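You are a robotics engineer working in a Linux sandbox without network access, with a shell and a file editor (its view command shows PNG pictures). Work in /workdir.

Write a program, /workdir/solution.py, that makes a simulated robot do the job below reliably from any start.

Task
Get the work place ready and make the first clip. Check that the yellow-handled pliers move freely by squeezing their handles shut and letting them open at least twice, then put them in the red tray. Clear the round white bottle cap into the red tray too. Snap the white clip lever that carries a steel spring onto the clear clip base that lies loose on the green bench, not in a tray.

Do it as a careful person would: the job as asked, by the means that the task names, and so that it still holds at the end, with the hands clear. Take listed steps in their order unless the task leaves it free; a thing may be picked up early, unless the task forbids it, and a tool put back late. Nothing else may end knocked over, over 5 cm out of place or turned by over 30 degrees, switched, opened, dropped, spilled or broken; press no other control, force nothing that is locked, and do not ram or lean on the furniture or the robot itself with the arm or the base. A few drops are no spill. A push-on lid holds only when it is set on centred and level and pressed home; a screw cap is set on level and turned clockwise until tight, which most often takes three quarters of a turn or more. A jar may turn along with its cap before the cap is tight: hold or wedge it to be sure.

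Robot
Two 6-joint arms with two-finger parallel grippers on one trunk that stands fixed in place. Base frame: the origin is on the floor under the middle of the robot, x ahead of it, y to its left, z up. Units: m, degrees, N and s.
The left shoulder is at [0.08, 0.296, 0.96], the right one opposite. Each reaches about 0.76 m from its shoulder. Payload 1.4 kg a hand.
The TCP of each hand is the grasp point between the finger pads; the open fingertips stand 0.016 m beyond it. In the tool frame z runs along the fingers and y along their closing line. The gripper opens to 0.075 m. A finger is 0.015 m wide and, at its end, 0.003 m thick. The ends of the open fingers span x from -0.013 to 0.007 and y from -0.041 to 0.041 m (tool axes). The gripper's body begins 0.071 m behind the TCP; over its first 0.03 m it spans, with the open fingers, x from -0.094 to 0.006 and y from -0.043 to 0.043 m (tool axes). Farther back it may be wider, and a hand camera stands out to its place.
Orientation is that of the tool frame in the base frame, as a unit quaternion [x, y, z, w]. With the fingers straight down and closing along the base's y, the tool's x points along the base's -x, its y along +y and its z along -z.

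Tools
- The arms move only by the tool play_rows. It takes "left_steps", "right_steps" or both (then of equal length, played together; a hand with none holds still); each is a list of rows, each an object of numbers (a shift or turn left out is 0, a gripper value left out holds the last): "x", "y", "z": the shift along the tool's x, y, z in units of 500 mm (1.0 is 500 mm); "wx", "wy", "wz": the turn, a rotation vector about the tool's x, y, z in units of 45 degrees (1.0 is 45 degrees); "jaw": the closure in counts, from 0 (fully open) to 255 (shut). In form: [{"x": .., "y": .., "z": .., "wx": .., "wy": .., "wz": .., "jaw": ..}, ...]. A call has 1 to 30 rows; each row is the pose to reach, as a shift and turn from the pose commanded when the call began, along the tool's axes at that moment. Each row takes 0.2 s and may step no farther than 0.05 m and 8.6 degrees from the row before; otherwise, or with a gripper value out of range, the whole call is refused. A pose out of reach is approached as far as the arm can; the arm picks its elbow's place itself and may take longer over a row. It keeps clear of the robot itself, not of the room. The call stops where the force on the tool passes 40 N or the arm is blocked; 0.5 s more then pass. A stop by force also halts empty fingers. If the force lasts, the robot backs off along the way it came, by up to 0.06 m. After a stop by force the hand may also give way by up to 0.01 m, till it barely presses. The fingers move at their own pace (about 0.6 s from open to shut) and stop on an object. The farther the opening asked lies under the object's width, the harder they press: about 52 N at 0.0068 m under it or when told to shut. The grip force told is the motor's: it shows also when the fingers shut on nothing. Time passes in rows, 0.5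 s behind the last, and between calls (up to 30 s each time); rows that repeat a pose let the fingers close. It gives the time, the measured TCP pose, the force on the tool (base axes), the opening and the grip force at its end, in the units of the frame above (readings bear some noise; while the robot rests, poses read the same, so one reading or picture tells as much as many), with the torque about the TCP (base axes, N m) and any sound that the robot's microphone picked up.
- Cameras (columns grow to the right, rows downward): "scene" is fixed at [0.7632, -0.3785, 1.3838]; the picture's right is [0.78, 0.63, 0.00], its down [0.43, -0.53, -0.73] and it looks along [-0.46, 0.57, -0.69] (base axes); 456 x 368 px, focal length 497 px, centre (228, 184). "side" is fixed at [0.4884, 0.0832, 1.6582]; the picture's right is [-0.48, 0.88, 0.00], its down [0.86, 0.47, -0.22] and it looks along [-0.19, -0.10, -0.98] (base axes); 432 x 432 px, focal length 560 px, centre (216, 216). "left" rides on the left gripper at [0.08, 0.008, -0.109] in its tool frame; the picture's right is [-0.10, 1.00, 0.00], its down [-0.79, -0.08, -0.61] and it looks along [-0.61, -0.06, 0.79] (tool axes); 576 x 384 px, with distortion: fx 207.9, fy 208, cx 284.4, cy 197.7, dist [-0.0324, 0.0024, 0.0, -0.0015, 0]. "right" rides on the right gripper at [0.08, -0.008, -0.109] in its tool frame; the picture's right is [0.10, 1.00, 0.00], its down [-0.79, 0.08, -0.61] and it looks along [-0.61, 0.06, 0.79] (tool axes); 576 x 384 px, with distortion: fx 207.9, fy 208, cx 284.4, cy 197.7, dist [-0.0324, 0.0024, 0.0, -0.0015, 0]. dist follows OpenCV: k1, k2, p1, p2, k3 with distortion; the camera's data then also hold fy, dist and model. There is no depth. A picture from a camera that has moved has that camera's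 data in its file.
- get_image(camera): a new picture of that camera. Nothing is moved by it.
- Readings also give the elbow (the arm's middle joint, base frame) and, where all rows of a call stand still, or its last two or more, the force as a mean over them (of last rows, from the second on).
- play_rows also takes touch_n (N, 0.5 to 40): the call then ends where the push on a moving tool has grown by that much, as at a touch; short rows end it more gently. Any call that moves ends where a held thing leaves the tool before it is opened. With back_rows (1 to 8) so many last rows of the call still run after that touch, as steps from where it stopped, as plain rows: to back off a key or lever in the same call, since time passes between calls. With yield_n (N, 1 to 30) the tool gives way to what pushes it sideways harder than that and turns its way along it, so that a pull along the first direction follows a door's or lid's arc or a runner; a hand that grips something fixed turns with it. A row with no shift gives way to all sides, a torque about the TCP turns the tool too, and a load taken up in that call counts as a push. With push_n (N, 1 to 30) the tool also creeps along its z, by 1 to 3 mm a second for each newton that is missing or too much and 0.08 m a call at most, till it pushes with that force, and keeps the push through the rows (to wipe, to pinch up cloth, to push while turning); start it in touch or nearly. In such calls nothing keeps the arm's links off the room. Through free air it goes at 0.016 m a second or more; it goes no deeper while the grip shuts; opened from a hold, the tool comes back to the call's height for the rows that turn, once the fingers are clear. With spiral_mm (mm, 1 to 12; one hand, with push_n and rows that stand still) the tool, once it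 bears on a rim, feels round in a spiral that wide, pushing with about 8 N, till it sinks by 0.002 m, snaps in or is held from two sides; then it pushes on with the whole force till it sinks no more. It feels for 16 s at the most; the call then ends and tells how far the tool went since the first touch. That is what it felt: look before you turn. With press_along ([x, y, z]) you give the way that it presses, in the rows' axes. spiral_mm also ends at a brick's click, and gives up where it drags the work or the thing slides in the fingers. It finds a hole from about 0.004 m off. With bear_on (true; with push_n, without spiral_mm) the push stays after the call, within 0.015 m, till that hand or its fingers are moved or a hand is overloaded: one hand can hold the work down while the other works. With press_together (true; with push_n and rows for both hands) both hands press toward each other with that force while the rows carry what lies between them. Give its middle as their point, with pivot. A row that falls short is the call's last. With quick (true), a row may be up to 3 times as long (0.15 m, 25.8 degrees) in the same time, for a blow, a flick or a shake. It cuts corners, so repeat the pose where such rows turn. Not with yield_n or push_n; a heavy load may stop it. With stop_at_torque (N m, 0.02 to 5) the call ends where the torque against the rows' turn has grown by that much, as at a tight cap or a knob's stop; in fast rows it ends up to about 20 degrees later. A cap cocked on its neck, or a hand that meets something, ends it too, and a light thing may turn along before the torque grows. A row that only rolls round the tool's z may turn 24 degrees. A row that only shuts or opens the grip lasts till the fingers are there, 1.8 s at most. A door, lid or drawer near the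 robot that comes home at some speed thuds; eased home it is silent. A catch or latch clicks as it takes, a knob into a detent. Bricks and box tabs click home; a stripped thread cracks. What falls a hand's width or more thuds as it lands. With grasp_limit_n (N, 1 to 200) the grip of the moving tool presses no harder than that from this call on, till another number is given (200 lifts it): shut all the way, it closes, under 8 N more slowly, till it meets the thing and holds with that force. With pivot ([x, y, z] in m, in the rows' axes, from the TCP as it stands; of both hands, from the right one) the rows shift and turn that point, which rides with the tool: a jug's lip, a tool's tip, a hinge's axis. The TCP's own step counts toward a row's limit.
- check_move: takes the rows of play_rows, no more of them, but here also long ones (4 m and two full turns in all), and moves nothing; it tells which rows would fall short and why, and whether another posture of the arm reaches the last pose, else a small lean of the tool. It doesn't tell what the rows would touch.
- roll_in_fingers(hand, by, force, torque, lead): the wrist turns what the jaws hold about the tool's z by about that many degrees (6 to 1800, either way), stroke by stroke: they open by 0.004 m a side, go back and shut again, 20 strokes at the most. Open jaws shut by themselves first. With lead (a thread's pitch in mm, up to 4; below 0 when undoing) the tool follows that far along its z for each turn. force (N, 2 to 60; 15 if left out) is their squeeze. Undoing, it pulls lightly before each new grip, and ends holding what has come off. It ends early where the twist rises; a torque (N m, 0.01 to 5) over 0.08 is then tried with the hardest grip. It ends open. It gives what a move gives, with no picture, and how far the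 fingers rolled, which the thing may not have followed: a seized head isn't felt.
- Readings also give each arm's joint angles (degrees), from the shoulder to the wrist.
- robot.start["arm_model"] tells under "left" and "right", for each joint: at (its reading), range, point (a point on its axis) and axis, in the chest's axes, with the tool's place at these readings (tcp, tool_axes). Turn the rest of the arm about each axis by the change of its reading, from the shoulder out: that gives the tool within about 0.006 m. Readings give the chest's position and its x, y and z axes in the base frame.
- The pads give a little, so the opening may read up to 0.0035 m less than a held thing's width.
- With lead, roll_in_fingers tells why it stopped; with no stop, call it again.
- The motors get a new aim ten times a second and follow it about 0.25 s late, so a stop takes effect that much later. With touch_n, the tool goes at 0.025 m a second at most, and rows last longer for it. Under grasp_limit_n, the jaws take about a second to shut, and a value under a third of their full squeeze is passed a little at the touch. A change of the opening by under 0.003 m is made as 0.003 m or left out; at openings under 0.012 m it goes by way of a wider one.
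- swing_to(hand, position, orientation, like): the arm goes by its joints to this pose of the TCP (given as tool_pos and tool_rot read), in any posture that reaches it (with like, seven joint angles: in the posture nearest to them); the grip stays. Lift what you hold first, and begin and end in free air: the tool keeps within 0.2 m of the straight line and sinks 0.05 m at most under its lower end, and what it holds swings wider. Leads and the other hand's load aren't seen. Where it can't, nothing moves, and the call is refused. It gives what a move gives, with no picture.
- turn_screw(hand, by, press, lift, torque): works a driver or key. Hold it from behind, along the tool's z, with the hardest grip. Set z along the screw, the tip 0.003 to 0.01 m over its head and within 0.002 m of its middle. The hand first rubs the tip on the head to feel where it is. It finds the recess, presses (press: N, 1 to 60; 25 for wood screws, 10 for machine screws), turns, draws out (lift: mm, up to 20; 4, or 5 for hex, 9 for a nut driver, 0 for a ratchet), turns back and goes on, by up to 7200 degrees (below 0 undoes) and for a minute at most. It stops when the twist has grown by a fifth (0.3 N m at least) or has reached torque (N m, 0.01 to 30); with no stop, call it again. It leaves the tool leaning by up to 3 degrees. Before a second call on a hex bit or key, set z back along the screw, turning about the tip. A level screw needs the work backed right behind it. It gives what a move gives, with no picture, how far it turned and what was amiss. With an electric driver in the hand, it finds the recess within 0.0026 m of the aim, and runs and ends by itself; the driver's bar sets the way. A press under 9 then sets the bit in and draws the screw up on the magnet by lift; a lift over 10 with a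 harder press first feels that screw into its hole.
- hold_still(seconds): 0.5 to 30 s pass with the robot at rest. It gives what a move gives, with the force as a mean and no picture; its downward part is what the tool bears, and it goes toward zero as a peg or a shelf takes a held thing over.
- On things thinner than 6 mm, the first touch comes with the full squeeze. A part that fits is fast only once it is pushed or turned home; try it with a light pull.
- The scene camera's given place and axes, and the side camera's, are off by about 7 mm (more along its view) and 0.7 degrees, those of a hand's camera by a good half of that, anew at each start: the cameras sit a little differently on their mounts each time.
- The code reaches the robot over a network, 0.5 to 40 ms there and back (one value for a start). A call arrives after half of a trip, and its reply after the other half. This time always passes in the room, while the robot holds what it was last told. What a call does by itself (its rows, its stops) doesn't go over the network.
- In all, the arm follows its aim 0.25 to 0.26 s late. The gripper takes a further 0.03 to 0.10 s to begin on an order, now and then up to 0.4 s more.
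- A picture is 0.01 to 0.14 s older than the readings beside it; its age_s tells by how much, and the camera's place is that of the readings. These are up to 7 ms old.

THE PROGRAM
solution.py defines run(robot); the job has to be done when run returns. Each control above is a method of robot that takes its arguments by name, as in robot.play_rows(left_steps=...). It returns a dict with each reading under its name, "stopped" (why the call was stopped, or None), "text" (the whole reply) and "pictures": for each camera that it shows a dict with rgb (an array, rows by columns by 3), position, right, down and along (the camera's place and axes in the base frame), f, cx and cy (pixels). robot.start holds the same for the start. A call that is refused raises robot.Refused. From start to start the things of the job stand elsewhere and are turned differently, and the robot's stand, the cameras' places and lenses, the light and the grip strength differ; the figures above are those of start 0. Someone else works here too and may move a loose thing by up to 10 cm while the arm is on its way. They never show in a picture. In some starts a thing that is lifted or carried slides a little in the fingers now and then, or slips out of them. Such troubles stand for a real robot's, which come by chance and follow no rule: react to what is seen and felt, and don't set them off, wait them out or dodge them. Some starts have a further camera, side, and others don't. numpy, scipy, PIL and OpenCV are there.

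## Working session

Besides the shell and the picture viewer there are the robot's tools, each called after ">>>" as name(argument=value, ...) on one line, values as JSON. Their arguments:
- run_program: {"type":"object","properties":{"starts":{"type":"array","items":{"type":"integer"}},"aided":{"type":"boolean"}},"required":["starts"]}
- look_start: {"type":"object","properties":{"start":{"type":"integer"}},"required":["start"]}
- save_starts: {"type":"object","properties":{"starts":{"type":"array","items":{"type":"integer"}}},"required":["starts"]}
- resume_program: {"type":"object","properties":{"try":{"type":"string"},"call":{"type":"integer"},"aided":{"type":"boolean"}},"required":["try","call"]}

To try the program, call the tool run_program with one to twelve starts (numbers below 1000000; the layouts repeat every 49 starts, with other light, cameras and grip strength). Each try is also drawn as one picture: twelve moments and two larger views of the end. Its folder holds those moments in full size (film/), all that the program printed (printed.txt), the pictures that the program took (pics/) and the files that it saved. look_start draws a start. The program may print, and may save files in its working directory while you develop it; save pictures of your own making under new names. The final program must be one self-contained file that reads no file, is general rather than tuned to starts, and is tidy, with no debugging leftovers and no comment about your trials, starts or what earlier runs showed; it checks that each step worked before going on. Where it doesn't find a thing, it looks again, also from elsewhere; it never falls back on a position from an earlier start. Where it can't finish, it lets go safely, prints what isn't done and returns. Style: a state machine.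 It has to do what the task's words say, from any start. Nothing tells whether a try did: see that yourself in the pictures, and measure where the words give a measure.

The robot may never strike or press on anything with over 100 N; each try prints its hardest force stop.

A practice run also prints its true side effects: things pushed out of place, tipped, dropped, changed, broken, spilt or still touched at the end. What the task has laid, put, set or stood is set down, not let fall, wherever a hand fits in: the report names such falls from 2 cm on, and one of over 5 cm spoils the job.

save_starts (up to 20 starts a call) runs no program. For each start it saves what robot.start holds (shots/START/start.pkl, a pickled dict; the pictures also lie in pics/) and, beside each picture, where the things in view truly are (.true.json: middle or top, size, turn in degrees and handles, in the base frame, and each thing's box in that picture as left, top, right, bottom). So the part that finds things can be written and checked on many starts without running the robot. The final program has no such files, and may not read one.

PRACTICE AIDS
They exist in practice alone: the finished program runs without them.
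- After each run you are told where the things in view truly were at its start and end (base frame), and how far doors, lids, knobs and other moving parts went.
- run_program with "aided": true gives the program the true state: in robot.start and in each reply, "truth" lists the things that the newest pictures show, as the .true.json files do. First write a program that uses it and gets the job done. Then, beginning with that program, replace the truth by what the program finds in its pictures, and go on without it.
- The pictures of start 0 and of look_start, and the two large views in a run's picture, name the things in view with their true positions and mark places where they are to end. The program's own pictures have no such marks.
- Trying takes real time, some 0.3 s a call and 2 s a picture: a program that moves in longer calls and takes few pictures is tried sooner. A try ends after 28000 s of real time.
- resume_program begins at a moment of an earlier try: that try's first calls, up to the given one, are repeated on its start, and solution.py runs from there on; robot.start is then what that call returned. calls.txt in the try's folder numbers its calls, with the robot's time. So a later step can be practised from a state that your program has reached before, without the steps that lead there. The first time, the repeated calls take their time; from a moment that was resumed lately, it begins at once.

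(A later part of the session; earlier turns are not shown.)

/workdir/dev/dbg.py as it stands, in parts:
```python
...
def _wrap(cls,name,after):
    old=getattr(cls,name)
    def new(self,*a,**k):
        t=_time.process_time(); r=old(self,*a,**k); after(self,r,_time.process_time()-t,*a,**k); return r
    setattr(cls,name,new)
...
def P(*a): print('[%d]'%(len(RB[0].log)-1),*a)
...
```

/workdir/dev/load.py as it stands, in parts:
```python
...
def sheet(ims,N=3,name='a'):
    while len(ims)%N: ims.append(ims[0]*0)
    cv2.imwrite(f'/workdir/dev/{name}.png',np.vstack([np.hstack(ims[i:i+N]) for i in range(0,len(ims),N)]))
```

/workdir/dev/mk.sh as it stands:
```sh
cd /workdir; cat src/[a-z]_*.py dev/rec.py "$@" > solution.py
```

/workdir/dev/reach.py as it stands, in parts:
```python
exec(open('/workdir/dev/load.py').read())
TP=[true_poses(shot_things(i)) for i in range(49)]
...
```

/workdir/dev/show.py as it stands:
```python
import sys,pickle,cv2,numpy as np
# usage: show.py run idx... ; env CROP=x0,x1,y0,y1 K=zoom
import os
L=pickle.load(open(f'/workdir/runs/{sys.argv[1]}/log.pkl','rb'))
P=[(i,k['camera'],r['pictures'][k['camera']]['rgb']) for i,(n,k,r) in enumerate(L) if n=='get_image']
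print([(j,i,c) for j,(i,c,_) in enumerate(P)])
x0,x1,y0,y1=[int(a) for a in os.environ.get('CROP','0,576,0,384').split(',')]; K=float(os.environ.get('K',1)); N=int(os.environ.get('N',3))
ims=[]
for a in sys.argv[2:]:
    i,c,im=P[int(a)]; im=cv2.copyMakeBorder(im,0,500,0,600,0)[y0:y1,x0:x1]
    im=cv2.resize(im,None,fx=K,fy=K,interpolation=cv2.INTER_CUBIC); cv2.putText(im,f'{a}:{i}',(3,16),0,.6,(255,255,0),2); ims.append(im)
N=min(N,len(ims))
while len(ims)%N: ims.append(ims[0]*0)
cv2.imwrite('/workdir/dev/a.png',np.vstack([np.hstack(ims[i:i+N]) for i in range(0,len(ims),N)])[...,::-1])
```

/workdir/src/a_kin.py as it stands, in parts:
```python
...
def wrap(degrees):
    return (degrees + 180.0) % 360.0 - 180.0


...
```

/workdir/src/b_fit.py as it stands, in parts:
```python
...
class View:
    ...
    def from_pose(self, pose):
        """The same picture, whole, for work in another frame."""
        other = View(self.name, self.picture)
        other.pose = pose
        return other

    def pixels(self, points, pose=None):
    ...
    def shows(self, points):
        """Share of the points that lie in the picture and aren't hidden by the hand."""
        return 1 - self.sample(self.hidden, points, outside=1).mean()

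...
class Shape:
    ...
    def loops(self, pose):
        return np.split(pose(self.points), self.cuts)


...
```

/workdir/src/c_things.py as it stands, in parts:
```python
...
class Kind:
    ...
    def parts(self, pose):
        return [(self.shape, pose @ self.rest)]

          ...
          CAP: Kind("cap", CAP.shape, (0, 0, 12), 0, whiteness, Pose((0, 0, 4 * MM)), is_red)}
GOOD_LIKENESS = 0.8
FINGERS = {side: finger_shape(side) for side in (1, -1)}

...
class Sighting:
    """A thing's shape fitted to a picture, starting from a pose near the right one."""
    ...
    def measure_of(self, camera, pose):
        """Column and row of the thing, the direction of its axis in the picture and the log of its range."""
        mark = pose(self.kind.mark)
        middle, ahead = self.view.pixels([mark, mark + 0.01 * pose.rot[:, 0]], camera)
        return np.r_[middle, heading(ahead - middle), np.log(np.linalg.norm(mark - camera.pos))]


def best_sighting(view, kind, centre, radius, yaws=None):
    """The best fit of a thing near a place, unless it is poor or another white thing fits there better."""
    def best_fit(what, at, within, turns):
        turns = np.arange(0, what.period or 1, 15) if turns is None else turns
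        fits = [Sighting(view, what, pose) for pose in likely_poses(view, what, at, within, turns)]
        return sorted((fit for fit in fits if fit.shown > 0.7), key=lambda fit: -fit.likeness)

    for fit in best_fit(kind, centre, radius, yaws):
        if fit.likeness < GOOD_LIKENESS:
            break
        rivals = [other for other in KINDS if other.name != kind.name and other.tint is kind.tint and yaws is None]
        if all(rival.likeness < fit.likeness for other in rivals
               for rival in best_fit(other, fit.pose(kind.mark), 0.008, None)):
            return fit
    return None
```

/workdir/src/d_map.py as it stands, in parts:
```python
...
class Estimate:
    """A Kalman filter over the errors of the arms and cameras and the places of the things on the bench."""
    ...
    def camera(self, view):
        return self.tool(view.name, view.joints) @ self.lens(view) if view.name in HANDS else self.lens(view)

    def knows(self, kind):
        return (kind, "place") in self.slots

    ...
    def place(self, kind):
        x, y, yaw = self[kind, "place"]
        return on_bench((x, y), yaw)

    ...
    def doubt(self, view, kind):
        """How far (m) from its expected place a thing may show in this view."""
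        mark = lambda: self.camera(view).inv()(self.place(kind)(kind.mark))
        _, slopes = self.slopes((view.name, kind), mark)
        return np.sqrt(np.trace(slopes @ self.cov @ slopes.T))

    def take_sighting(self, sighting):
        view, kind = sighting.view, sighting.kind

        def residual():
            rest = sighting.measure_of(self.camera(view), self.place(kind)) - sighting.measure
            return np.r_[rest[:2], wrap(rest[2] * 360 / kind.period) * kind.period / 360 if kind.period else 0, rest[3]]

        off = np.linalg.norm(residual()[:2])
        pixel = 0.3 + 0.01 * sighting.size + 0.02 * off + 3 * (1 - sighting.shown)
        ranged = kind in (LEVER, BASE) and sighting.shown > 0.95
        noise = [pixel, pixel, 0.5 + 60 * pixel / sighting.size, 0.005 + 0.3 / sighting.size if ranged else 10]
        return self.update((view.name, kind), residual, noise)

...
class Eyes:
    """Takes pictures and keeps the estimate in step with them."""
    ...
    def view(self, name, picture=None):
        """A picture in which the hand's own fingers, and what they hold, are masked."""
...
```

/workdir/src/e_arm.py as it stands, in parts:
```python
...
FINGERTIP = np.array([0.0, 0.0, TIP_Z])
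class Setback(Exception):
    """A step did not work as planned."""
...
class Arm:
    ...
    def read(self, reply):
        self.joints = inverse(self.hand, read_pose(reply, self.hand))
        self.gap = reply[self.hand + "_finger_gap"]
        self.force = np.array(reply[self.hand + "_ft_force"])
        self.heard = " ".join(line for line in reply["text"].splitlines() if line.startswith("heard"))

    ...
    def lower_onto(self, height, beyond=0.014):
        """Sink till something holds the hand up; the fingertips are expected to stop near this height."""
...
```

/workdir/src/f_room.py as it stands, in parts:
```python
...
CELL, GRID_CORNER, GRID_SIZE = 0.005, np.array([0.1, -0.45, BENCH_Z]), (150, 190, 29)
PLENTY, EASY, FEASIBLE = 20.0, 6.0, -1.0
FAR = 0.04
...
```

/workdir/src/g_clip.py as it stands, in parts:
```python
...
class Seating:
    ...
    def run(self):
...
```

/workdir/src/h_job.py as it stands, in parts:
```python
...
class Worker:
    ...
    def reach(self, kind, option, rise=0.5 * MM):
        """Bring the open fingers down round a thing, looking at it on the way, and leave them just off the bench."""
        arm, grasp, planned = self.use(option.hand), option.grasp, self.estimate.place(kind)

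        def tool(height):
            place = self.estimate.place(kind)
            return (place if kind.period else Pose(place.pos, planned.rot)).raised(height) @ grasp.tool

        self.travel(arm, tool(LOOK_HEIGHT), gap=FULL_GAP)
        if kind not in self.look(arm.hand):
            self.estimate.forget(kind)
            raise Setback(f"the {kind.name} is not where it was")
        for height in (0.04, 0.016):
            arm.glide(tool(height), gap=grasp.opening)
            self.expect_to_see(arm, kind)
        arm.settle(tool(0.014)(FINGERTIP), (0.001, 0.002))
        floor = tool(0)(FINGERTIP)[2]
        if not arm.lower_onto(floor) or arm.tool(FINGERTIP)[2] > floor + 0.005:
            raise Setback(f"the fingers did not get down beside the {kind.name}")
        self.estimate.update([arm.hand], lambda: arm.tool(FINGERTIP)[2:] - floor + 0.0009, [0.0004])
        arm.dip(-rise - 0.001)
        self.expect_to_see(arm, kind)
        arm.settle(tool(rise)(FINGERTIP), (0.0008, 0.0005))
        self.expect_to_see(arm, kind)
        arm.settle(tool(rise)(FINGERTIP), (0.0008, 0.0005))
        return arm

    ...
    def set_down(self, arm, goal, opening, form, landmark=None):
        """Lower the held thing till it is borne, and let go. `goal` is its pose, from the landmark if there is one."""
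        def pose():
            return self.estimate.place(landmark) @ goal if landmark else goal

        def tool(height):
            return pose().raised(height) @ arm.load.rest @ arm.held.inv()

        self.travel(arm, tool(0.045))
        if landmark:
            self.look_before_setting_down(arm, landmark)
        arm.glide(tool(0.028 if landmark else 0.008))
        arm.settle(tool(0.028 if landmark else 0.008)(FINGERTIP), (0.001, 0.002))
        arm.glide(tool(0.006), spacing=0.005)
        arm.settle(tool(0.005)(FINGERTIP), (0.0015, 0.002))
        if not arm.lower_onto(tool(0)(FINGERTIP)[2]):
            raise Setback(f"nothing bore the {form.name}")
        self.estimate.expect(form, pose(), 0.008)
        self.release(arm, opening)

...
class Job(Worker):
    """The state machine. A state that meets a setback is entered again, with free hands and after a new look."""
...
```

View /workdir/runs/035_start3/film.png

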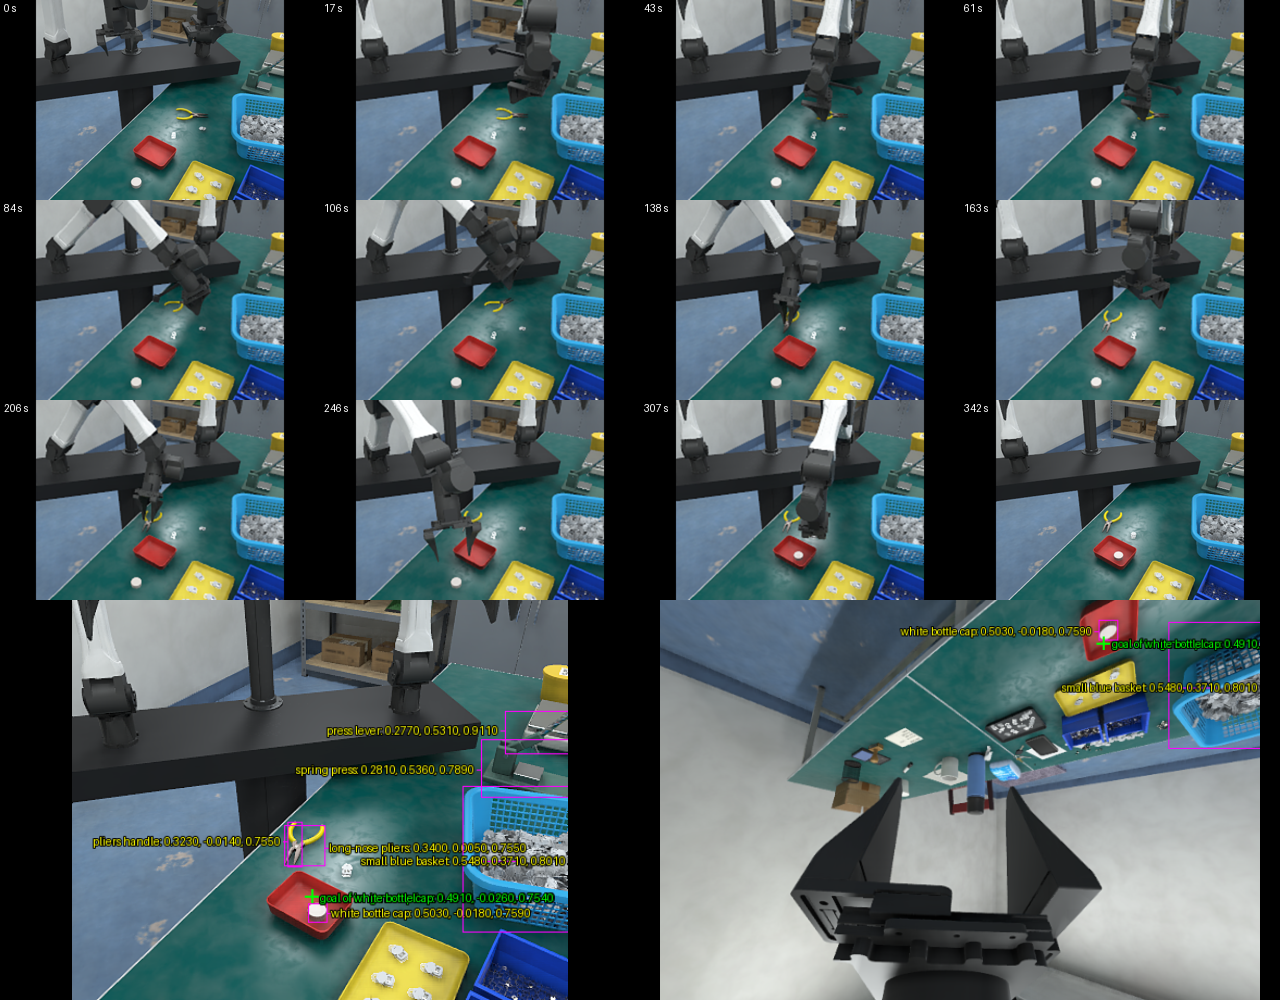

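```bash
cd /workdir; head -5 runs/035_start3/printed.txt; python3 dev/show.py 035_start3 0
```

```text
[16] survey 8s ['tray [2. 3.] 0', 'pliers [12. -3.] -2', 'cap [1. 4.] 0', 'base [2. 2.] 2', 'lever [1. 2.] 1']
[16] choose pliers left ease 19.8 face 180 lean 10 bank 0
[34] reached pliers miss [0.53 0.06 0.07] q [-35.  25. 126.  24. -13. -70.]
[46] confirmed pliers [ 7. -3.] -2 true z,tilt 755.0 0
[46] choose pliers right ease 15.6 face 0 lean 38 bank 0 goal [484. -16.] -131
[(0, 1, 'side'), (1, 2, 'scene'), (2, 7, 'left'), (3, 9, 'left'), (4, 14, 'right'), (5, 16, 'right'), (6, 20, 'left'), (7, 22, 'left'), (8, 24, 'left'), (9, 31, 'left'), (10, 34, 'left'), (11, 46, 'left'), (12, 51, 'right'), (13, 53, 'right'), (14, 55, 'right'), (15, 63, 'left'), (16, 68, 'right'), (17, 70, 'right'), (18, 72, 'right'), (19, 78, 'right'), (20, 82, 'right'), (21, 87, 'right'), (22, 101, 'right'), (23, 103, 'right'), (24, 105, 'right'), (25, 112, 'right'), (26, 120, 'left'), (27, 125, 'right'), (28, 127, 'right'), (29, 129, 'right'), (30, 137, 'left'), (31, 142, 'right'), (32, 144, 'right'), (33, 146, 'right'), (34, 154, 'left'), (35, 159, 'right'), (36, 161, 'right'), (37, 163, 'right'), (38, 169, 'right'), (39, 174, 'right'), (40, 176, 'right'), (41, 178, 'right'), (42, 185, 'right'), (43, 189, 'right'), (44, 196, 'right'), (45, 210, 'right'), (46, 214, 'left'), (47, 216, 'left'), (48, 218, 'left'), (49, 222, 'left'), (50, 226, 'left'), (51, 233, 'left'), (52, 235, 'left'), (53, 237, 'left'), (54, 239, 'left'), (55, 243, 'left'), (56, 245, 'left'), (57, 247, 'left'), (58, 249, 'left'), (59, 251, 'left'), (60, 253, 'left'), (61, 255, 'left'), (62, 257, 'left'), (63, 259, 'left'), (64, 261, 'left'), (65, 263, 'left'), (66, 265, 'left'), (67, 267, 'left')]
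```

```bash
cd /workdir; sed -i 's/^print(\[(j,i,c).*/if os.environ.get("LIST"): print(" ".join(f"{j}:{i}{c[0]}" for j,(i,c,_) in enumerate(P)))/' dev/show.py; K=0.75 python3 dev/show.py 035_start3 12 13 14 20 21 24 25 29 44
```

```text
(no output)
```

View /workdir/dev/a.png

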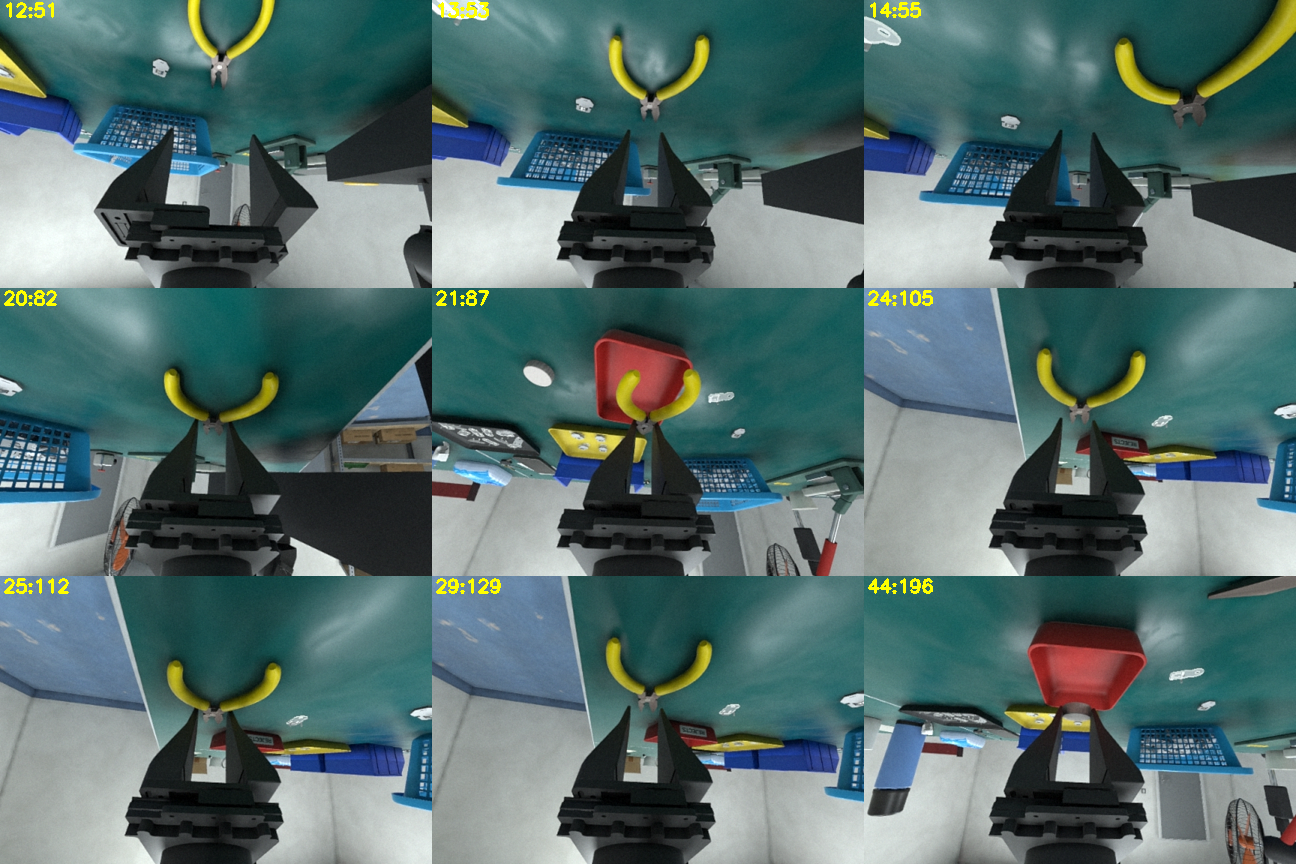

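```bash
cd /workdir; cat > dev/replay.py <<'E'
# usage: exec this, then job=replay(run,stop) ; the logged replies are fed in order
exec(open('/workdir/dev/load.py').read())
class Stop(Exception): pass
class Fake:
    class Refused(Exception): pass
    def __init__(s,run,stop):
        s.L=pickle.load(open(glob.glob(f'/workdir/runs/{run}*/log.pkl')[0],'rb')); s.start=s.L[0][2]; s.i=0; s.stop=stop
    def __getattr__(s,n):
        def f(**k):
            s.i+=1
            if s.i>s.stop or s.i>=len(s.L): s.i-=1; raise Stop('end')
            if s.L[s.i][0]!=n: raise Stop(f'diverged at {s.i}: {n} vs {s.L[s.i][0]}')
            return s.L[s.i][2]
        return f
def replay(run,stop=10**6,hook=None,only=None):
    global FK
    FK=Fake(run,stop)
    if only: Job.STATES={k:v for k,v in Job.STATES.items() if k in only}
    job=Job(FK)
    if hook: hook(job)
    try: job.run()
    except Stop as e: print('stopped:',e,FK.i)
    return job
def verbose(lo,hi):
    old=Sighting.__init__
    def new(s,view,kind,guess):
        old(s,view,kind,guess)
        if lo<=FK.i<=hi: print('  [%d] fit %s like %.2f qual %.2f shown %.2f size %.0f moved %s %.0f'%(FK.i,kind.name,s.likeness,s.quality,s.shown,s.size,((s.pose.pos-guess.pos)*1000).round(1),wrap(s.pose.yaw-guess.yaw)))
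    Sighting.__init__=new
    ot=Estimate.take_sighting
    def ts(E,s):
        r=s.measure_of(E.camera(s.view),E.place(s.kind))-s.measure; ok=ot(E,s)
        if lo<=FK.i<=hi: print('  [%d]   take %s res %.1f %.1f %.1f %.1f%% %s'%(FK.i,s.kind.name,r[0],r[1],wrap(r[2]) if s.kind.period else 0,r[3]*100,'' if ok else 'REJ'))
        return ok
    Estimate.take_sighting=ts
    tr=Eyes.track
    def t(e,view,kind):
        r=tr(e,view,kind)
        if lo<=FK.i<=hi and e.estimate.knows(kind) and not r: print('  [%d] track %s failed; shows %.2f doubt %.1f'%(FK.i,kind.name,view.shows(e.estimate.place(kind)(kind.outline)),1000*e.estimate.doubt(view,kind)))
        return r
    Eyes.track=t
E
cat > dev/r1.py <<'E'
exec(open('/workdir/dev/replay.py').read())
verbose(78,130)
t=time.time(); replay('035',130); print(time.time()-t)
E
python3 dev/r1.py
```

```text
Setback in putting the pliers in the tray: the pliers is not where it was
  [78] fit pliers like 0.83 qual 0.80 shown 0.98 size 125 moved [-1.4  1.2  0.3] 1
  [78]   take pliers res 0.6 -1.7 1.7 -1.4% 
  [82] fit pliers like 0.83 qual 0.82 shown 0.98 size 125 moved [-1.   1.9 -0. ] -0
  [82]   take pliers res 1.1 -0.4 0.2 -0.5% 
  [87] fit tray like 0.78 qual 0.80 shown 0.76 size 80 moved [-0.5  3.2 -2.1] 5
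  [87] track tray failed; shows 0.75 doubt 3.2
  [87] fit base like 0.91 qual 0.96 shown 1.00 size 15 moved [-0.2  3.9 -3.2] -1
  [87]   take base res 1.8 0.6 -0.6 -1.6% 
  [87] fit cap like 0.98 qual 1.00 shown 1.00 size 13 moved [ 2.5  0.2 -4.7] 0
  [87]   take cap res -1.9 0.4 0.0 -2.7% 
  [87] fit lever like 0.98 qual 0.98 shown 1.00 size 8 moved [ 0.5  1.9 -0. ] -12
  [87]   take lever res -0.3 0.2 -1.5 0.1% 
Setback in putting the pliers in the tray: the tray is not where it was
  [101] fit pliers like 0.89 qual 0.85 shown 0.86 size 87 moved [-1.  -0.1 -0. ] -2
  [101]   take pliers res 0.4 1.4 -1.7 0.4% 
  [101] fit tray like 0.88 qual 0.86 shown 0.83 size 45 moved [-4.2  0.3 -0.6] 2
  [101]   take tray res -1.0 -0.3 0.9 -0.9% 
  [101] fit base like 0.95 qual 0.97 shown 1.00 size 14 moved [ 2.9 -0.1 -1.4] 0
  [101]   take base res 1.5 -0.2 0.5 -0.9% 
  [101] fit cap like 0.90 qual 0.97 shown 1.00 size 7 moved [-5.   1.4 -1.1] 0
  [101]   take cap res -0.7 -0.0 0.0 -0.8% 
  [101] fit lever like 0.97 qual 0.98 shown 1.00 size 10 moved [ 3.   2.4 -1.1] 0
  [101]   take lever res 1.1 0.7 0.4 -0.3% 
  [103] fit pliers like 0.83 qual 0.84 shown 1.00 size 106 moved [ 0.7 -0.3  0.1] 1
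  [103]   take pliers res -1.7 0.4 0.3 0.3% 
  [105] fit pliers like 0.80 qual 0.83 shown 1.00 size 117 moved [ 1.6 -0.1  0.5] 1
  [105]   take pliers res -0.8 -2.1 1.2 -0.9% 
  [112] fit pliers like 0.71 qual 0.78 shown 0.92 size 124 moved [ 5.2 -0.7  0.4] 1
  [112] track pliers failed; shows 0.96 doubt 2.1
Setback in putting the pliers in the tray: the pliers is not where it was
  [120] track tray failed; shows 0.58 doubt 2.3
  [120] fit base like 0.95 qual 0.98 shown 1.00 size 12 moved [-0.3 -1.6 -2.5] -2
  [120]   take base res 0.1 0.1 -1.7 -1.0% 
  [120] track cap failed; shows 0.00 doubt 2.3
  [120] fit lever like 0.92 qual 0.93 shown 1.00 size 11 moved [ 0.1 -0.4 -1.1] -0
  [120]   take lever res -0.1 -0.2 -0.2 -0.4% 
  [120] fit pliers like 0.93 qual 0.88 shown 0.90 size 49 moved [-0.3 -2.2  0.4] -3
  [120]   take pliers res 0.0 0.0 -0.0 0.2% 
  [120] fit pliers like 0.68 qual 0.73 shown 0.99 size 52 moved [-7.1 -4.7  0.5] -12
  [125] fit pliers like 0.91 qual 0.87 shown 0.89 size 84 moved [1.3 1.1 0.1] 1
  [125]   take pliers res -2.8 -3.6 0.5 -0.9% 
  [125] fit tray like 0.90 qual 0.86 shown 0.92 size 45 moved [-4.2  0.6 -0.6] 2
  [125]   take tray res -0.5 1.3 0.7 1.0% 
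  [125] fit base like 0.95 qual 0.97 shown 1.00 size 14 moved [ 1.3 -0.2 -0.3] 0
  [125]   take base res 0.1 1.5 0.7 0.6% 
  [125] fit cap like 0.89 qual 0.98 shown 1.00 size 7 moved [-4.   1.2 -1.4] 0
  [125]   take cap res -0.3 -0.1 0.0 -1.1% 
  [125] fit lever like 0.97 qual 0.98 shown 1.00 size 10 moved [2.2 1.7 0.2] 10
  [125]   take lever res -0.2 0.6 -0.3 0.3% 
  [127] fit pliers like 0.82 qual 0.85 shown 1.00 size 104 moved [1.8 1.1 0.2] 1
  [127]   take pliers res -0.6 -4.6 0.7 -2.4% 
  [129] fit pliers like 0.77 qual 0.84 shown 1.00 size 118 moved [ 4.  -0.4  0.2] 1
  [129] track pliers failed; shows 1.00 doubt 2.1
Setback in putting the pliers in the tray: the pliers is not where it was
stopped: end 130
25.009783029556274
```

```bash
cd /workdir; cat >> dev/replay.py <<'E'
def overlay(view,parts,K=3,margin=25,size=None):
    uv=np.vstack([view.pixels(p(s.points)) for s,p in parts]); lo=np.maximum(uv.min(0)-margin,0).astype(int); hi=np.minimum(uv.max(0)+margin,view.rgb.shape[1::-1]).astype(int)
    if size: K=min(size[0]/(hi-lo)[0],size[1]/(hi-lo)[1])
    im=cv2.resize(np.uint8(view.rgb[lo[1]:hi[1],lo[0]:hi[0],::-1]),None,fx=K,fy=K,interpolation=cv2.INTER_CUBIC)
    lab=np.zeros(im.shape[:2],np.uint8); n=0
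    for s,p in parts:
        for m,c in zip(s.materials,s.loops(p)): cv2.fillPoly(lab,[np.round(((view.pixels(c)-lo+.5)*K-.5)*16).astype(np.int32)],m and m+n,cv2.LINE_8,4)
        n+=5
    e=(lab!=np.roll(lab,1,0))|(lab!=np.roll(lab,1,1)); im[e]=(255,0,255)
    if size: im=cv2.copyMakeBorder(im,0,900,0,900,0)[:size[1],:size[0]]
    return im
def collect(calls,names=None):
    out=[]; old=Sighting.__init__
    def new(s,view,kind,guess):
        old(s,view,kind,guess)
        if FK.i in calls and (names is None or kind.name in names): s.call=FK.i; s.cam=view.pose; out.append(s)
    Sighting.__init__=new
    return out
def draw(S,size=(500,330),N=3):
    ims=[]
    for s in S:
        im=overlay(s.view.from_pose(s.cam),s.kind.parts(s.pose),size=size); cv2.putText(im,'%d %s %.2f'%(s.call,s.kind.name,s.likeness),(3,16),0,.55,(0,255,255),2); ims.append(im)
    sheet(ims,N)
E
cat > dev/r1.py <<'E'
exec(open('/workdir/dev/replay.py').read())
S=collect([22,34,82,87,112,129],['pliers','tray'])
replay('035',130); draw(S)
E
python3 dev/r1.py
```

```text
Setback in putting the pliers in the tray: the pliers is not where it was
Setback in putting the pliers in the tray: the tray is not where it was
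Setback in putting the pliers in the tray: the pliers is not where it was
Setback in putting the pliers in the tray: the pliers is not where it was
stopped: end 130
```

View /workdir/dev/a.png

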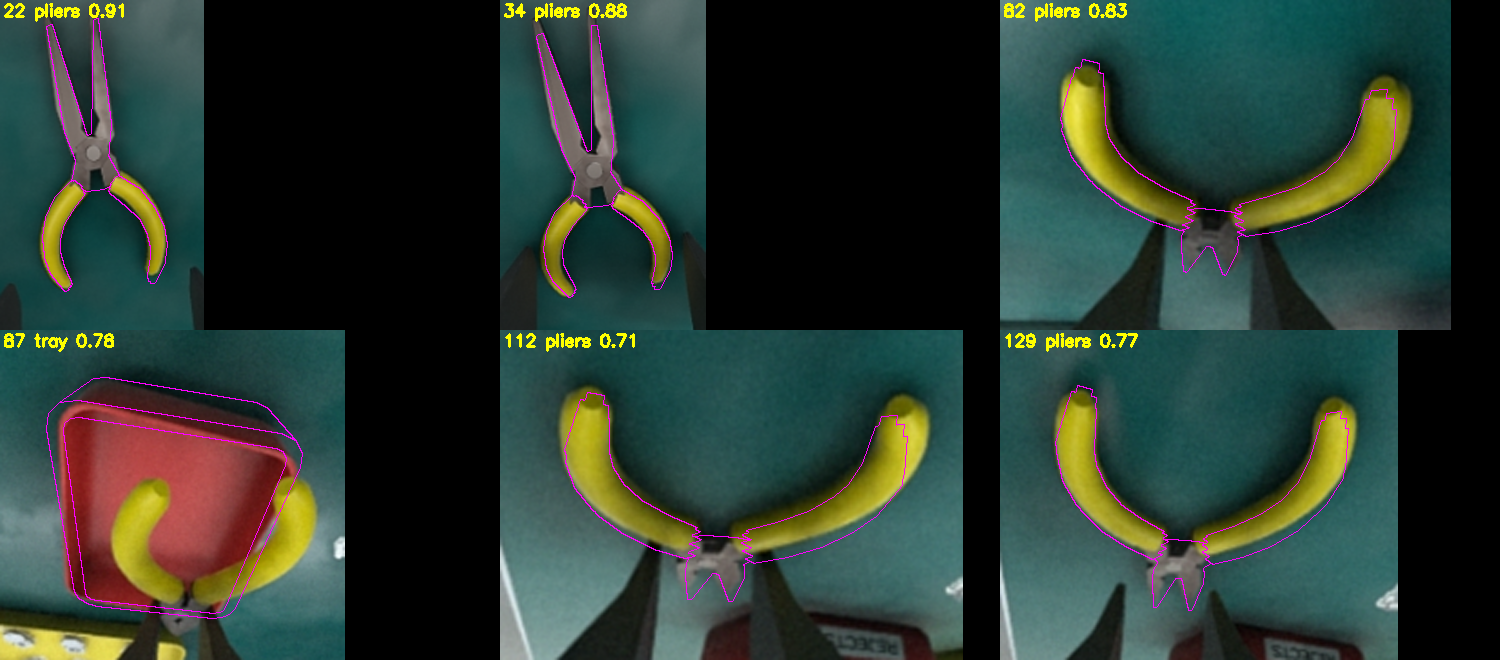

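```bash
cd /workdir; python3 - <<'E'
def sub(f,a,b,n=1):
    s=open(f).read(); assert s.count(a)>=1,(f,a); open(f,'w').write(s.replace(a,b))
sub('src/c_things.py',"GOOD_LIKENESS = 0.8\n","LIKENESS_TO_FIND, LIKENESS_TO_TRACK = 0.8, 0.65\n")
sub('src/c_things.py',"if fit.likeness < GOOD_LIKENESS:","if fit.likeness < (LIKENESS_TO_FIND if yaws is None else LIKENESS_TO_TRACK):")
sub('src/d_map.py',"pixel = 0.3 + 0.01 * sighting.size + 0.02 * off","pixel = 0.3 + max(0.01, 0.2 * (0.92 - sighting.likeness)) * sighting.size + 0.02 * off")
sub('src/f_room.py',"PLENTY, EASY, FEASIBLE = 20.0, 6.0, -1.0","PLENTY, EASY, FEASIBLE = 12.0, 4.0, -1.0")
sub('src/h_job.py',"""        if not arm.lower_onto(tool(0)(FINGERTIP)[2]):
            raise Setback(f"nothing bore the {form.name}")
""","""        floor = tool(0)(FINGERTIP)[2]
        if not arm.lower_onto(floor) or arm.tool(FINGERTIP)[2] > floor + 0.012:
            raise Setback(f"the {form.name} did not come to rest at the right height")
""")
E
cat > dev/sub.py <<'E'
def sub(f,a,b):
    f='/workdir/'+f; s=open(f).read(); assert s.count(a)==1,(f,a,s.count(a)); open(f,'w').write(s.replace(a,b))
E
cat >> dev/dbg.py <<'E'
_wrap(Worker,'set_down',lambda s,r,t,a,g,o,f,**k:P('set down',f.name))
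_wrap(Arm,'lower_onto',lambda s,r,t,h,**k:P('  lowered',r,'%.1f above, Fz %.1f'%((s.tool(FINGERTIP)[2]-h)*1000,s.force[2])))
E
cat > dev/quiet.py <<'E'

_run0=run
def run(robot):
    import sys,io,builtins
    real=sys.stdout; sys.stdout=f=open('dbg.txt','w')
    try: _run0(robot)
    finally:
        sys.stdout=real; f.close()
        L=open('dbg.txt').read().splitlines(); print('\n'.join([l for l in L if l.startswith(('Setback','Not','The job'))][-6:]))
E
sh dev/mk.sh dev/dbg.py dev/quiet.py
```

```text
(no output)
```

>>> run_program(starts=[0,1,2], aided=true)

```text
start 0: the program ran to its end; ended at 629 s after 606 calls; force stops 0; side effects: none; picture: runs/036_start0/film.png
truly, at the start (base frame, m): pliers handle middle [0.382, 0.122, 0.755], turned to -0.0 degrees (shut 0.0, open 18.0); long-nose pliers middle [0.407, 0.129, 0.755], turned 118.0 degrees; reject tray top [0.499, -0.074, 0.754], turned -147.0 degrees; white bottle cap middle [0.564, 0.049, 0.755], turned 147.0 degrees; clear clip base middle [0.523, 0.104, 0.753], turned 178.0 degrees; press lever middle [0.347, 0.531, 0.911], turned to -0.0 degrees (shut 0.0, open 42.0); sprung white clip lever middle [0.486, 0.161, 0.754], turned -135.0 degrees; red reject tray middle [0.499, -0.074, 0.764], turned -147.0 degrees; spring press middle [0.352, 0.536, 0.789], turned 135.0 degrees; small blue basket middle [0.619, 0.371, 0.801], turned 151.0 degrees
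truly, at the end (base frame, m): pliers handle middle [0.507, -0.063, 0.771], turned to -0.0 degrees (shut 0.0, open 18.0); long-nose pliers middle [0.521, -0.085, 0.772], turned 49.0 degrees; reject tray top [0.499, -0.074, 0.754], turned -147.0 degrees; white bottle cap middle [0.448, -0.001, 0.755], turned -110.0 degrees; clear clip base middle [0.452, 0.103, 0.753], turned 56.0 degrees; press lever middle [0.347, 0.531, 0.911], turned to -0.0 degrees (shut 0.0, open 42.0); spring press middle [0.352, 0.536, 0.789], turned 135.0 degrees; small blue basket middle [0.619, 0.371, 0.801], turned 151.0 degrees; sprung white clip lever middle [0.45, 0.101, 0.754], turned 56.0 degrees; steel clip spring middle [0.447, 0.097, 0.754], turned 56.0 degrees
truly, parts that move: pliers handle turns from 0 (shut) to 18 (open) degrees: -0 at the start, -0 to 18.5 on the way, -0 at the end; press lever turns from 0 (shut) to 42 (open) degrees: -0 at the start, -0 to -0 on the way, -0 at the end; clip thumb lever turns from 0 (shut) to 8 (open) degrees: -0 at the start, -0 to -0 on the way, -0 at the end; clip thumb lever turns from 0 (shut) to 8 (open) degrees: -0 at the start, -0 to -0 on the way, -0 at the end; clip thumb lever turns from 0 (shut) to 8 (open) degrees: -0 at the start, -0 to -0 on the way, -0 at the end; clip thumb lever turns from 0 (shut) to 8 (open) degrees: -0 at the start, -0 to -0 on the way, -0 at the end; clip thumb lever turns from 0 (shut) to 8 (open) degrees: -0 at the start, -0 to -0 on the way, -0 at the end
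Setback in putting the cap in the tray: the tray is not where it was
Setback in putting the cap in the tray: the tray is not where it was
Setback in putting the cap in the tray: the tray is not where it was
Setback in putting the cap in the tray: the tray is not where it was
Setback in putting the cap in the tray: the tray is not where it was
Not done: putting the cap in the tray

start 1: the program ran to its end; ended at 515 s after 495 calls; force stops 0; side effects: none; picture: runs/036_start1/film.png
truly, at the start (base frame, m): pliers handle middle [0.349, 0.154, 0.755], turned to -0.0 degrees (shut 0.0, open 18.0); long-nose pliers middle [0.332, 0.173, 0.755], turned -125.0 degrees; reject tray top [0.455, -0.076, 0.754], turned -132.0 degrees; white bottle cap middle [0.588, -0.065, 0.755], turned -30.0 degrees; clear clip base middle [0.544, 0.105, 0.753], turned -119.0 degrees; sprung white clip lever middle [0.451, 0.197, 0.754], turned -135.0 degrees; red reject tray middle [0.455, -0.076, 0.764], turned -132.0 degrees; press lever middle [0.312, 0.567, 0.911], turned to -0.0 degrees (shut 0.0, open 42.0); small blue basket middle [0.583, 0.407, 0.801], turned 151.0 degrees; spring press middle [0.316, 0.571, 0.789], turned 135.0 degrees; clip thumb lever middle [0.637, 0.109, 0.758], turned to -0.0 degrees (shut 0.0, open 8.0)
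truly, at the end (base frame, m): pliers handle middle [0.407, 0.011, 0.755], turned to -0.0 degrees (shut 0.0, open 18.0); long-nose pliers middle [0.413, 0.036, 0.755], turned -179.0 degrees; reject tray top [0.455, -0.076, 0.754], turned -132.0 degrees; white bottle cap middle [0.447, -0.079, 0.759], turned 30.0 degrees; clear clip base middle [0.48, 0.099, 0.753], turned -83.0 degrees; press lever middle [0.312, 0.567, 0.911], turned to -0.0 degrees (shut 0.0, open 42.0); small blue basket middle [0.583, 0.407, 0.801], turned 151.0 degrees; steel clip spring middle [0.479, 0.107, 0.754], turned -84.0 degrees; sprung white clip lever middle [0.48, 0.102, 0.754], turned -84.0 degrees
truly, parts that move: pliers handle turns from 0 (shut) to 18 (open) degrees: -0 at the start, -0 to 18.5 on the way, -0 at the end; press lever turns from 0 (shut) to 42 (open) degrees: -0 at the start, -0 to -0 on the way, -0 at the end; clip thumb lever turns from 0 (shut) to 8 (open) degrees: -0 at the start, -0 to -0 on the way, -0 at the end; clip thumb lever turns from 0 (shut) to 8 (open) degrees: -0 at the start, -0 to -0 on the way, -0 at the end; clip thumb lever turns from 0 (shut) to 8 (open) degrees: -0 at the start, -0 to -0 on the way, -0 at the end; clip thumb lever turns from 0 (shut) to 8 (open) degrees: -0 at the start, -0 to -0 on the way, -0 at the end; clip thumb lever turns from 0 (shut) to 8 (open) degrees: -0 at the start, -0 to -0 on the way, -0 at the end; clip thumb lever turns from 0 (shut) to 8 (open) degrees: -0 at the start, -0 to -0 on the way, -0 at the end
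Setback in putting the pliers in the tray: the tray is not where it was
Setback in putting the pliers in the tray: the tray is not where it was
Setback in putting the pliers in the tray: the tray is not where it was
Setback in putting the pliers in the tray: the tray is not where it was
Setback in putting the pliers in the tray: the tray is not where it was
Not done: putting the pliers in the tray

start 2: the program ran to its end; ended at 299 s after 281 calls; force stops 0; side effects: none; picture: runs/036_start2/film.png
truly, at the start (base frame, m): pliers handle middle [0.407, 0.048, 0.755], turned to -0.0 degrees (shut 0.0, open 18.0); long-nose pliers middle [0.401, 0.023, 0.755], turned 0.0 degrees; reject tray top [0.457, -0.128, 0.754], turned 126.0 degrees; white bottle cap middle [0.607, -0.081, 0.755], turned -144.0 degrees; clear clip base middle [0.474, -0.031, 0.753], turned 133.0 degrees; red reject tray middle [0.457, -0.128, 0.764], turned 126.0 degrees; sprung white clip lever middle [0.451, 0.126, 0.754], turned -135.0 degrees; press lever middle [0.312, 0.496, 0.911], turned to -0.0 degrees (shut 0.0, open 42.0); small blue basket middle [0.583, 0.336, 0.801], turned 151.0 degrees; spring press middle [0.316, 0.5, 0.789], turned 135.0 degrees; clip thumb lever middle [0.637, 0.038, 0.758], turned to -0.0 degrees (shut 0.0, open 8.0); finished spring clip middle [0.634, 0.037, 0.757], turned -159.0 degrees
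truly, at the end (base frame, m): pliers handle middle [0.433, -0.124, 0.773], turned to -0.0 degrees (shut 0.0, open 18.0); long-nose pliers middle [0.458, -0.119, 0.77], turned 114.0 degrees; reject tray top [0.458, -0.128, 0.754], turned 126.0 degrees; white bottle cap middle [0.489, -0.138, 0.759], turned -145.0 degrees; clear clip base middle [0.4, 0.003, 0.753], turned 30.0 degrees; press lever middle [0.312, 0.496, 0.911], turned to -0.0 degrees (shut 0.0, open 42.0); small blue basket middle [0.583, 0.336, 0.801], turned 151.0 degrees; spring press middle [0.316, 0.5, 0.789], turned 135.0 degrees; red reject tray middle [0.458, -0.128, 0.764], turned 126.0 degrees
truly, parts that move: pliers handle turns from 0 (shut) to 18 (open) degrees: -0 at the start, -0 to 18.5 on the way, -0 at the end; press lever turns from 0 (shut) to 42 (open) degrees: -0 at the start, -0 to -0 on the way, -0 at the end; clip thumb lever turns from 0 (shut) to 8 (open) degrees: -0 at the start, -0 to -0 on the way, -0 at the end; clip thumb lever turns from 0 (shut) to 8 (open) degrees: -0 at the start, -0 to -0 on the way, -0 at the end; clip thumb lever turns from 0 (shut) to 8 (open) degrees: -0 at the start, -0 to -0 on the way, -0 at the end; clip thumb lever turns from 0 (shut) to 8 (open) degrees: -0 at the start, -0 to -0 on the way, -0 at the end; clip thumb lever turns from 0 (shut) to 8 (open) degrees: -0 at the start, -0 to -0 on the way, -0 at the end; clip thumb lever turns from 0 (shut) to 8 (open) degrees: -0 at the start, -0 to -0 on the way, -0 at the end
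The job is done.
```

```bash
cd /workdir; ls runs | tail -3
```

```text
036_start0
036_start1
036_start2
```

```bash
cd /workdir; ls -l --time-style=full-iso runs/036_start*/{log.pkl,dbg.txt,film.png} | cut -c24-; for s in 0 1 2; do ls -l --time-style=full-iso runs/036_start$s/pics | sed -n '2p;$p' | cut -c24-; done; cat runs/036_start2/dbg.txt
```

```text
t     5421 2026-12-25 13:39:58.410077309 +0000 runs/036_start0/dbg.txt
t  1472883 1970-01-01 00:00:00.000000000 +0000 runs/036_start0/film.png
t 91060109 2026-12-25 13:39:58.402077309 +0000 runs/036_start0/log.pkl
t     4395 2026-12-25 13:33:23.262060642 +0000 runs/036_start1/dbg.txt
t  1358994 1970-01-01 00:00:00.000000000 +0000 runs/036_start1/film.png
t 75317055 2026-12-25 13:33:23.254060642 +0000 runs/036_start1/log.pkl
t     2830 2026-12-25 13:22:45.474033742 +0000 runs/036_start2/dbg.txt
t  1452218 1970-01-01 00:00:00.000000000 +0000 runs/036_start2/film.png
t 50474786 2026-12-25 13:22:45.474033742 +0000 runs/036_start2/log.pkl
t    276 1970-01-01 00:00:00.000000000 +0000 000_left.json
t 288614 1970-01-01 00:00:00.000000000 +0000 642_left.png
t    273 1970-01-01 00:00:00.000000000 +0000 000_left.json
t 347464 1970-01-01 00:00:00.000000000 +0000 525_left.png
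t    274 1970-01-01 00:00:00.000000000 +0000 000_left.json
t 232614 1970-01-01 00:00:00.000000000 +0000 301_left.png
[16] survey 9s ['tray [-2. -3.] 0', 'pliers [ 1. 10.] -3', 'cap [-0. -4.] 0', 'base [-1. -3.] 0', 'lever [ 0. -3.] -0']
[16] choose pliers left ease 11.8 face 180 lean 10 bank 0
[30]   lowered True -1.7 above, Fz 5.6
[38] reached pliers miss [-0.45  0.03 -0.39] q [-34.  52.  77.  43.   4.  32.]
[50] confirmed pliers [ 2. 10.] -3 true z,tilt 755.0 0
[50] choose pliers right ease 11.8 face 180 lean 10 bank 0 goal [ 449. -136.] 118
[63]   lowered True -0.4 above, Fz 5.4
[66] reached pliers miss [-0.41 -0.69  0.01] q [ 45.  52.  76.  43.  -6. -48.]
[69] took pliers gap 16.1 held [-1.96  0.   18.91]
[84]   lowered True -1.7 above, Fz 5.0
[87] set down pliers
[90] confirmed pliers [-14.  -4.] -3 true z,tilt 770.0 15
[90] relay 2.1s cap right ease 2.4 face -120 lean 38 bank 0 goal [ 550. -100.] -90
[90] choose cap right ease 1.2 face -150 lean 28 bank 0 goal [ 485. -144.] 0
[102]   lowered True -0.8 above, Fz 4.9
[110] reached cap miss  q [21. 65. 55. 30.  5.  6.]
[113] took cap gap 27.8 held [ 2.1   0.   19.14]
[123]   lowered True -1.3 above, Fz 4.0
[126] set down cap
[129] confirmed cap [-0. -4.] 0 true z,tilt 759.0 0
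[129] choose lever left ease 12.0 face 0 lean 18 bank 0
[129] relay 1.2s base right ease 11.0 face 180 lean 10 bank 0 goal [400.   0.] 30
[139]   lowered True -2.1 above, Fz 3.8
[145] reached base miss [-0.34  0.19 -0.2 ] q [34. 59. 63. 57. 11. 97.]
[148] took base gap 13.6 held [-3.09  0.   18.94]
[158]   lowered True -1.4 above, Fz 4.3
[161] set down base
[164] confirmed base [-1. -1.] 1 true z,tilt 753.0 0
[164] choose base left ease 12.0 face 0 lean 5 bank 0
[174]   lowered True -0.7 above, Fz 3.6
[186] reached lever miss [-0.7  -0.01 -0.34] q [-24.  45.  90.  40.  15.  69.]
[189] took lever gap 16.8 held [ 5.21  0.   14.59]
[195] behind gap 16.8 held [ 4.17 -0.26 14.62] q [ -45.   50.   79.   53.   -7. -102.] T [-1. -0.  9.] 2 3|0
[202]   lined aim [-3.5  0. ] land [-3.39  0.02] z 6.8 q 0.98
[205]   down [-4.41  1.07  3.9 ] Fz 3.1 T [-5.  0.  4.] 2 3|2
[229]   lined aim [-0.5  0. ] land [-0.59  0.03] z 4.6 q 0.97
[232]   down [-1.08  1.71  4.01] Fz 2.3 T [-2.  2.  4.] 1 2|2
[240]   lined aim [-0.62  0.08] land [-0.57  0.08] z 5.0 q 0.97
[243]   down [-0.73  0.26  4.24] Fz 2.9 T [-2.  0.  3.] 0 2|2
[251]   lined aim [-0.48 -0.16] land [-0.67 -0.12] z 5.8 q 0.97
[254]   down [-1.   -0.19  4.2 ] Fz 3.1 T [-2. -0.  3.] 0 2|2
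[260] behind gap 16.8 held [ 3.21 -0.27 14.69] q [ -45.   50.   79.   53.   -7. -103.] T [-2. -1.  9.] 1 3|0
[269]   lined aim [-0.33  0.15] land [-0.18  0.1 ] z 4.9 q 0.98
[271]   IN after 4 [-1.04  1.52  1.28]
[272]     press 5 z 1.0 Fz 5.8 gap 16.8 
[273]     press 9 z 0.1 Fz 7.4 gap 16.8 
[274]     press 13 z -0.7 Fz 11.8 gap 16.8 
[275]     press 16 z -2.7 Fz 14.5 gap 16.8 heard: snap
[276]     press 2 z -0.4 Fz 2.1 gap 16.8 
The job is done.
```

```bash
cd /workdir; grep -v -e lowered runs/036_start0/dbg.txt | cut -c1-150| head -120 | awk 'NR<30 || NR>48'
```

```text
[16] survey 8s ['tray [-0. -5.] 0', 'pliers [-10.  -9.] -3', 'cap [ 1. -4.] 0', 'base [ 0. -5.] -0', 'lever [ 1. -5.] -0']
[16] choose pliers left ease 11.8 face 0 lean 10 bank 0
[38] reached pliers miss [ 0.32 -0.22 -0.2 ] q [-26.  33. 111.  26.  -8. -39.]
[50] confirmed pliers [-13.  -8.] -3 true z,tilt 755.0 0
[50] choose pliers right ease 7.8 face 180 lean 20 bank -8 goal [502. -84.] 41
[67] reached pliers miss [ 0.04  0.02 -0.16] q [48. 58. 65. 42. 17. 64.]
Setback in putting the pliers in the tray: the fingers missed the pliers
[77] found pliers [-2. 12.] -5 True
[77] choose pliers right ease 10.6 face 180 lean 20 bank 0 goal [504. -83.] 42
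[100] reached pliers miss [-0.08  0.04 -0.42] q [ 50.  53.  76.  37. -12. -41.]
[103] took pliers gap 16.0 held [-0.65  0.   19.61]
[122] set down pliers
[125] confirmed pliers [-5. 12.] -5 true z,tilt 772.0 15
[125] relay 1.8s cap left ease 3.0 face 150 lean 28 bank 0 goal [475.  25.] 30
[125] choose cap left ease 2.6 face 150 lean 28 bank 0 goal [477. -71.] 20
[152] reached cap miss  q [-27.  58.  68.  24.  -2.  -3.]
[155] took cap gap 27.8 held [ 1.79  0.   19.5 ]
Setback in putting the cap in the tray: the tray is not where it was
[165] set down cap
[165] relay 1.8s cap left ease 3.6 face 60 lean 15 bank 0 goal [450.   0.] 0
[165] choose cap right ease 3.6 face 120 lean -0 bank 0 goal [467. -76.] 40
[196] reached cap miss  q [ 32.  61.  60.  60.   1. -91.]
[199] took cap gap 27.8 held [-0.07  0.   17.62]
Setback in putting the cap in the tray: the tray is not where it was
[210] set down cap
[210] relay 1.8s cap left ease 3.6 face 0 lean 15 bank 0 goal [425. -25.] 150
[210] choose cap right ease 3.6 face 0 lean -0 bank 0 goal [467. -77.] 160
[233] reached cap miss  q [ 32.  58.  67.  57.   2. -60.]
[236] took cap gap 28.0 held [ 0.08  0.   17.19]
[391] set down cap
[391] choose lever left ease 12.0 face 0 lean 18 bank 0
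[391] relay 1.1s base left ease 11.0 face 0 lean 20 bank 0 goal [450. 100.] 60
[421] reached base miss [-0.73 -0.23  0.  ] q [-24.  52.  77.  30.   7.  21.]
[424] took base gap 13.5 held [ 4.49  0.   18.11]
[442] set down base
[445] confirmed base [0. 0.] 0 true z,tilt 753.0 0
[445] choose base left ease 12.0 face 0 lean 5 bank 0
[464] reached lever miss [ 0.26 -0.34  0.29] q [-19.  46.  89.  35.  15.  63.]
[467] took lever gap 14.3 held [ 6.07  0.   14.95]
[472] behind gap 14.3 held [ 6.79 -0.3  14.95] q [-32.  47.  85.  47.  -6. -87.] T [-2. -0. 10.] 2 1|0
[481]   lined aim [-3.5  0. ] land [-3.96 -0.47] z 7.6 q 0.97
[484]   down [-3.73 -0.46  3.82] Fz 2.0 T [-4. -1.  4.] 2 0|0
[508]   lined aim [-0.5  0. ] land [-0.27  0.02] z 4.7 q 0.98
[511]   down [-0.83  0.31  3.87] Fz 3.8 T [-0. -1.  3.] 6 2|0
[536]   lined aim [-0.62  0.08] land [-1.06  0.2 ] z 5.8 q 0.97
[539]   down [-0.44  0.08  3.66] Fz 2.8 T [ 1. -0.  3.] 5 2|1
[564]   lined aim [-0.48 -0.16] land [-1.42  0.12] z 5.4 q 0.96
[567]   down [-0.14 -0.71  3.75] Fz 3.3 T [ 1. -1.  3.] 5 2|0
[574] behind gap 14.3 held [ 6.91 -0.19 14.93] q [-32.  46.  86.  46.  -6. -92.] T [-1.  2.  6.] 1 1|0
[585]   lined aim [-0.33  0.15] land [-0.23 -0.05] z 5.8 q 0.98
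[588]   down [0.17 0.57 3.81] Fz 2.4 T [1. 1. 3.] 0 1|1
[594]   lined aim [-0.82 -0.04] land [-0.71  0.  ] z 5.0 q 0.97
[596]   IN after 5 [-2.04  0.8   0.72]
[597]     press 5 z 0.3 Fz 5.0 gap 14.3 
[598]     press 9 z -0.8 Fz 7.6 gap 14.3 
[599]     press 13 z -1.8 Fz 12.5 gap 14.3 
[600]     press 16 z -3.7 Fz 15.7 gap 14.3 heard: snap
[601]     press 2 z -1.0 Fz 4.5 gap 14.3 
Not done: putting the cap in the tray
```

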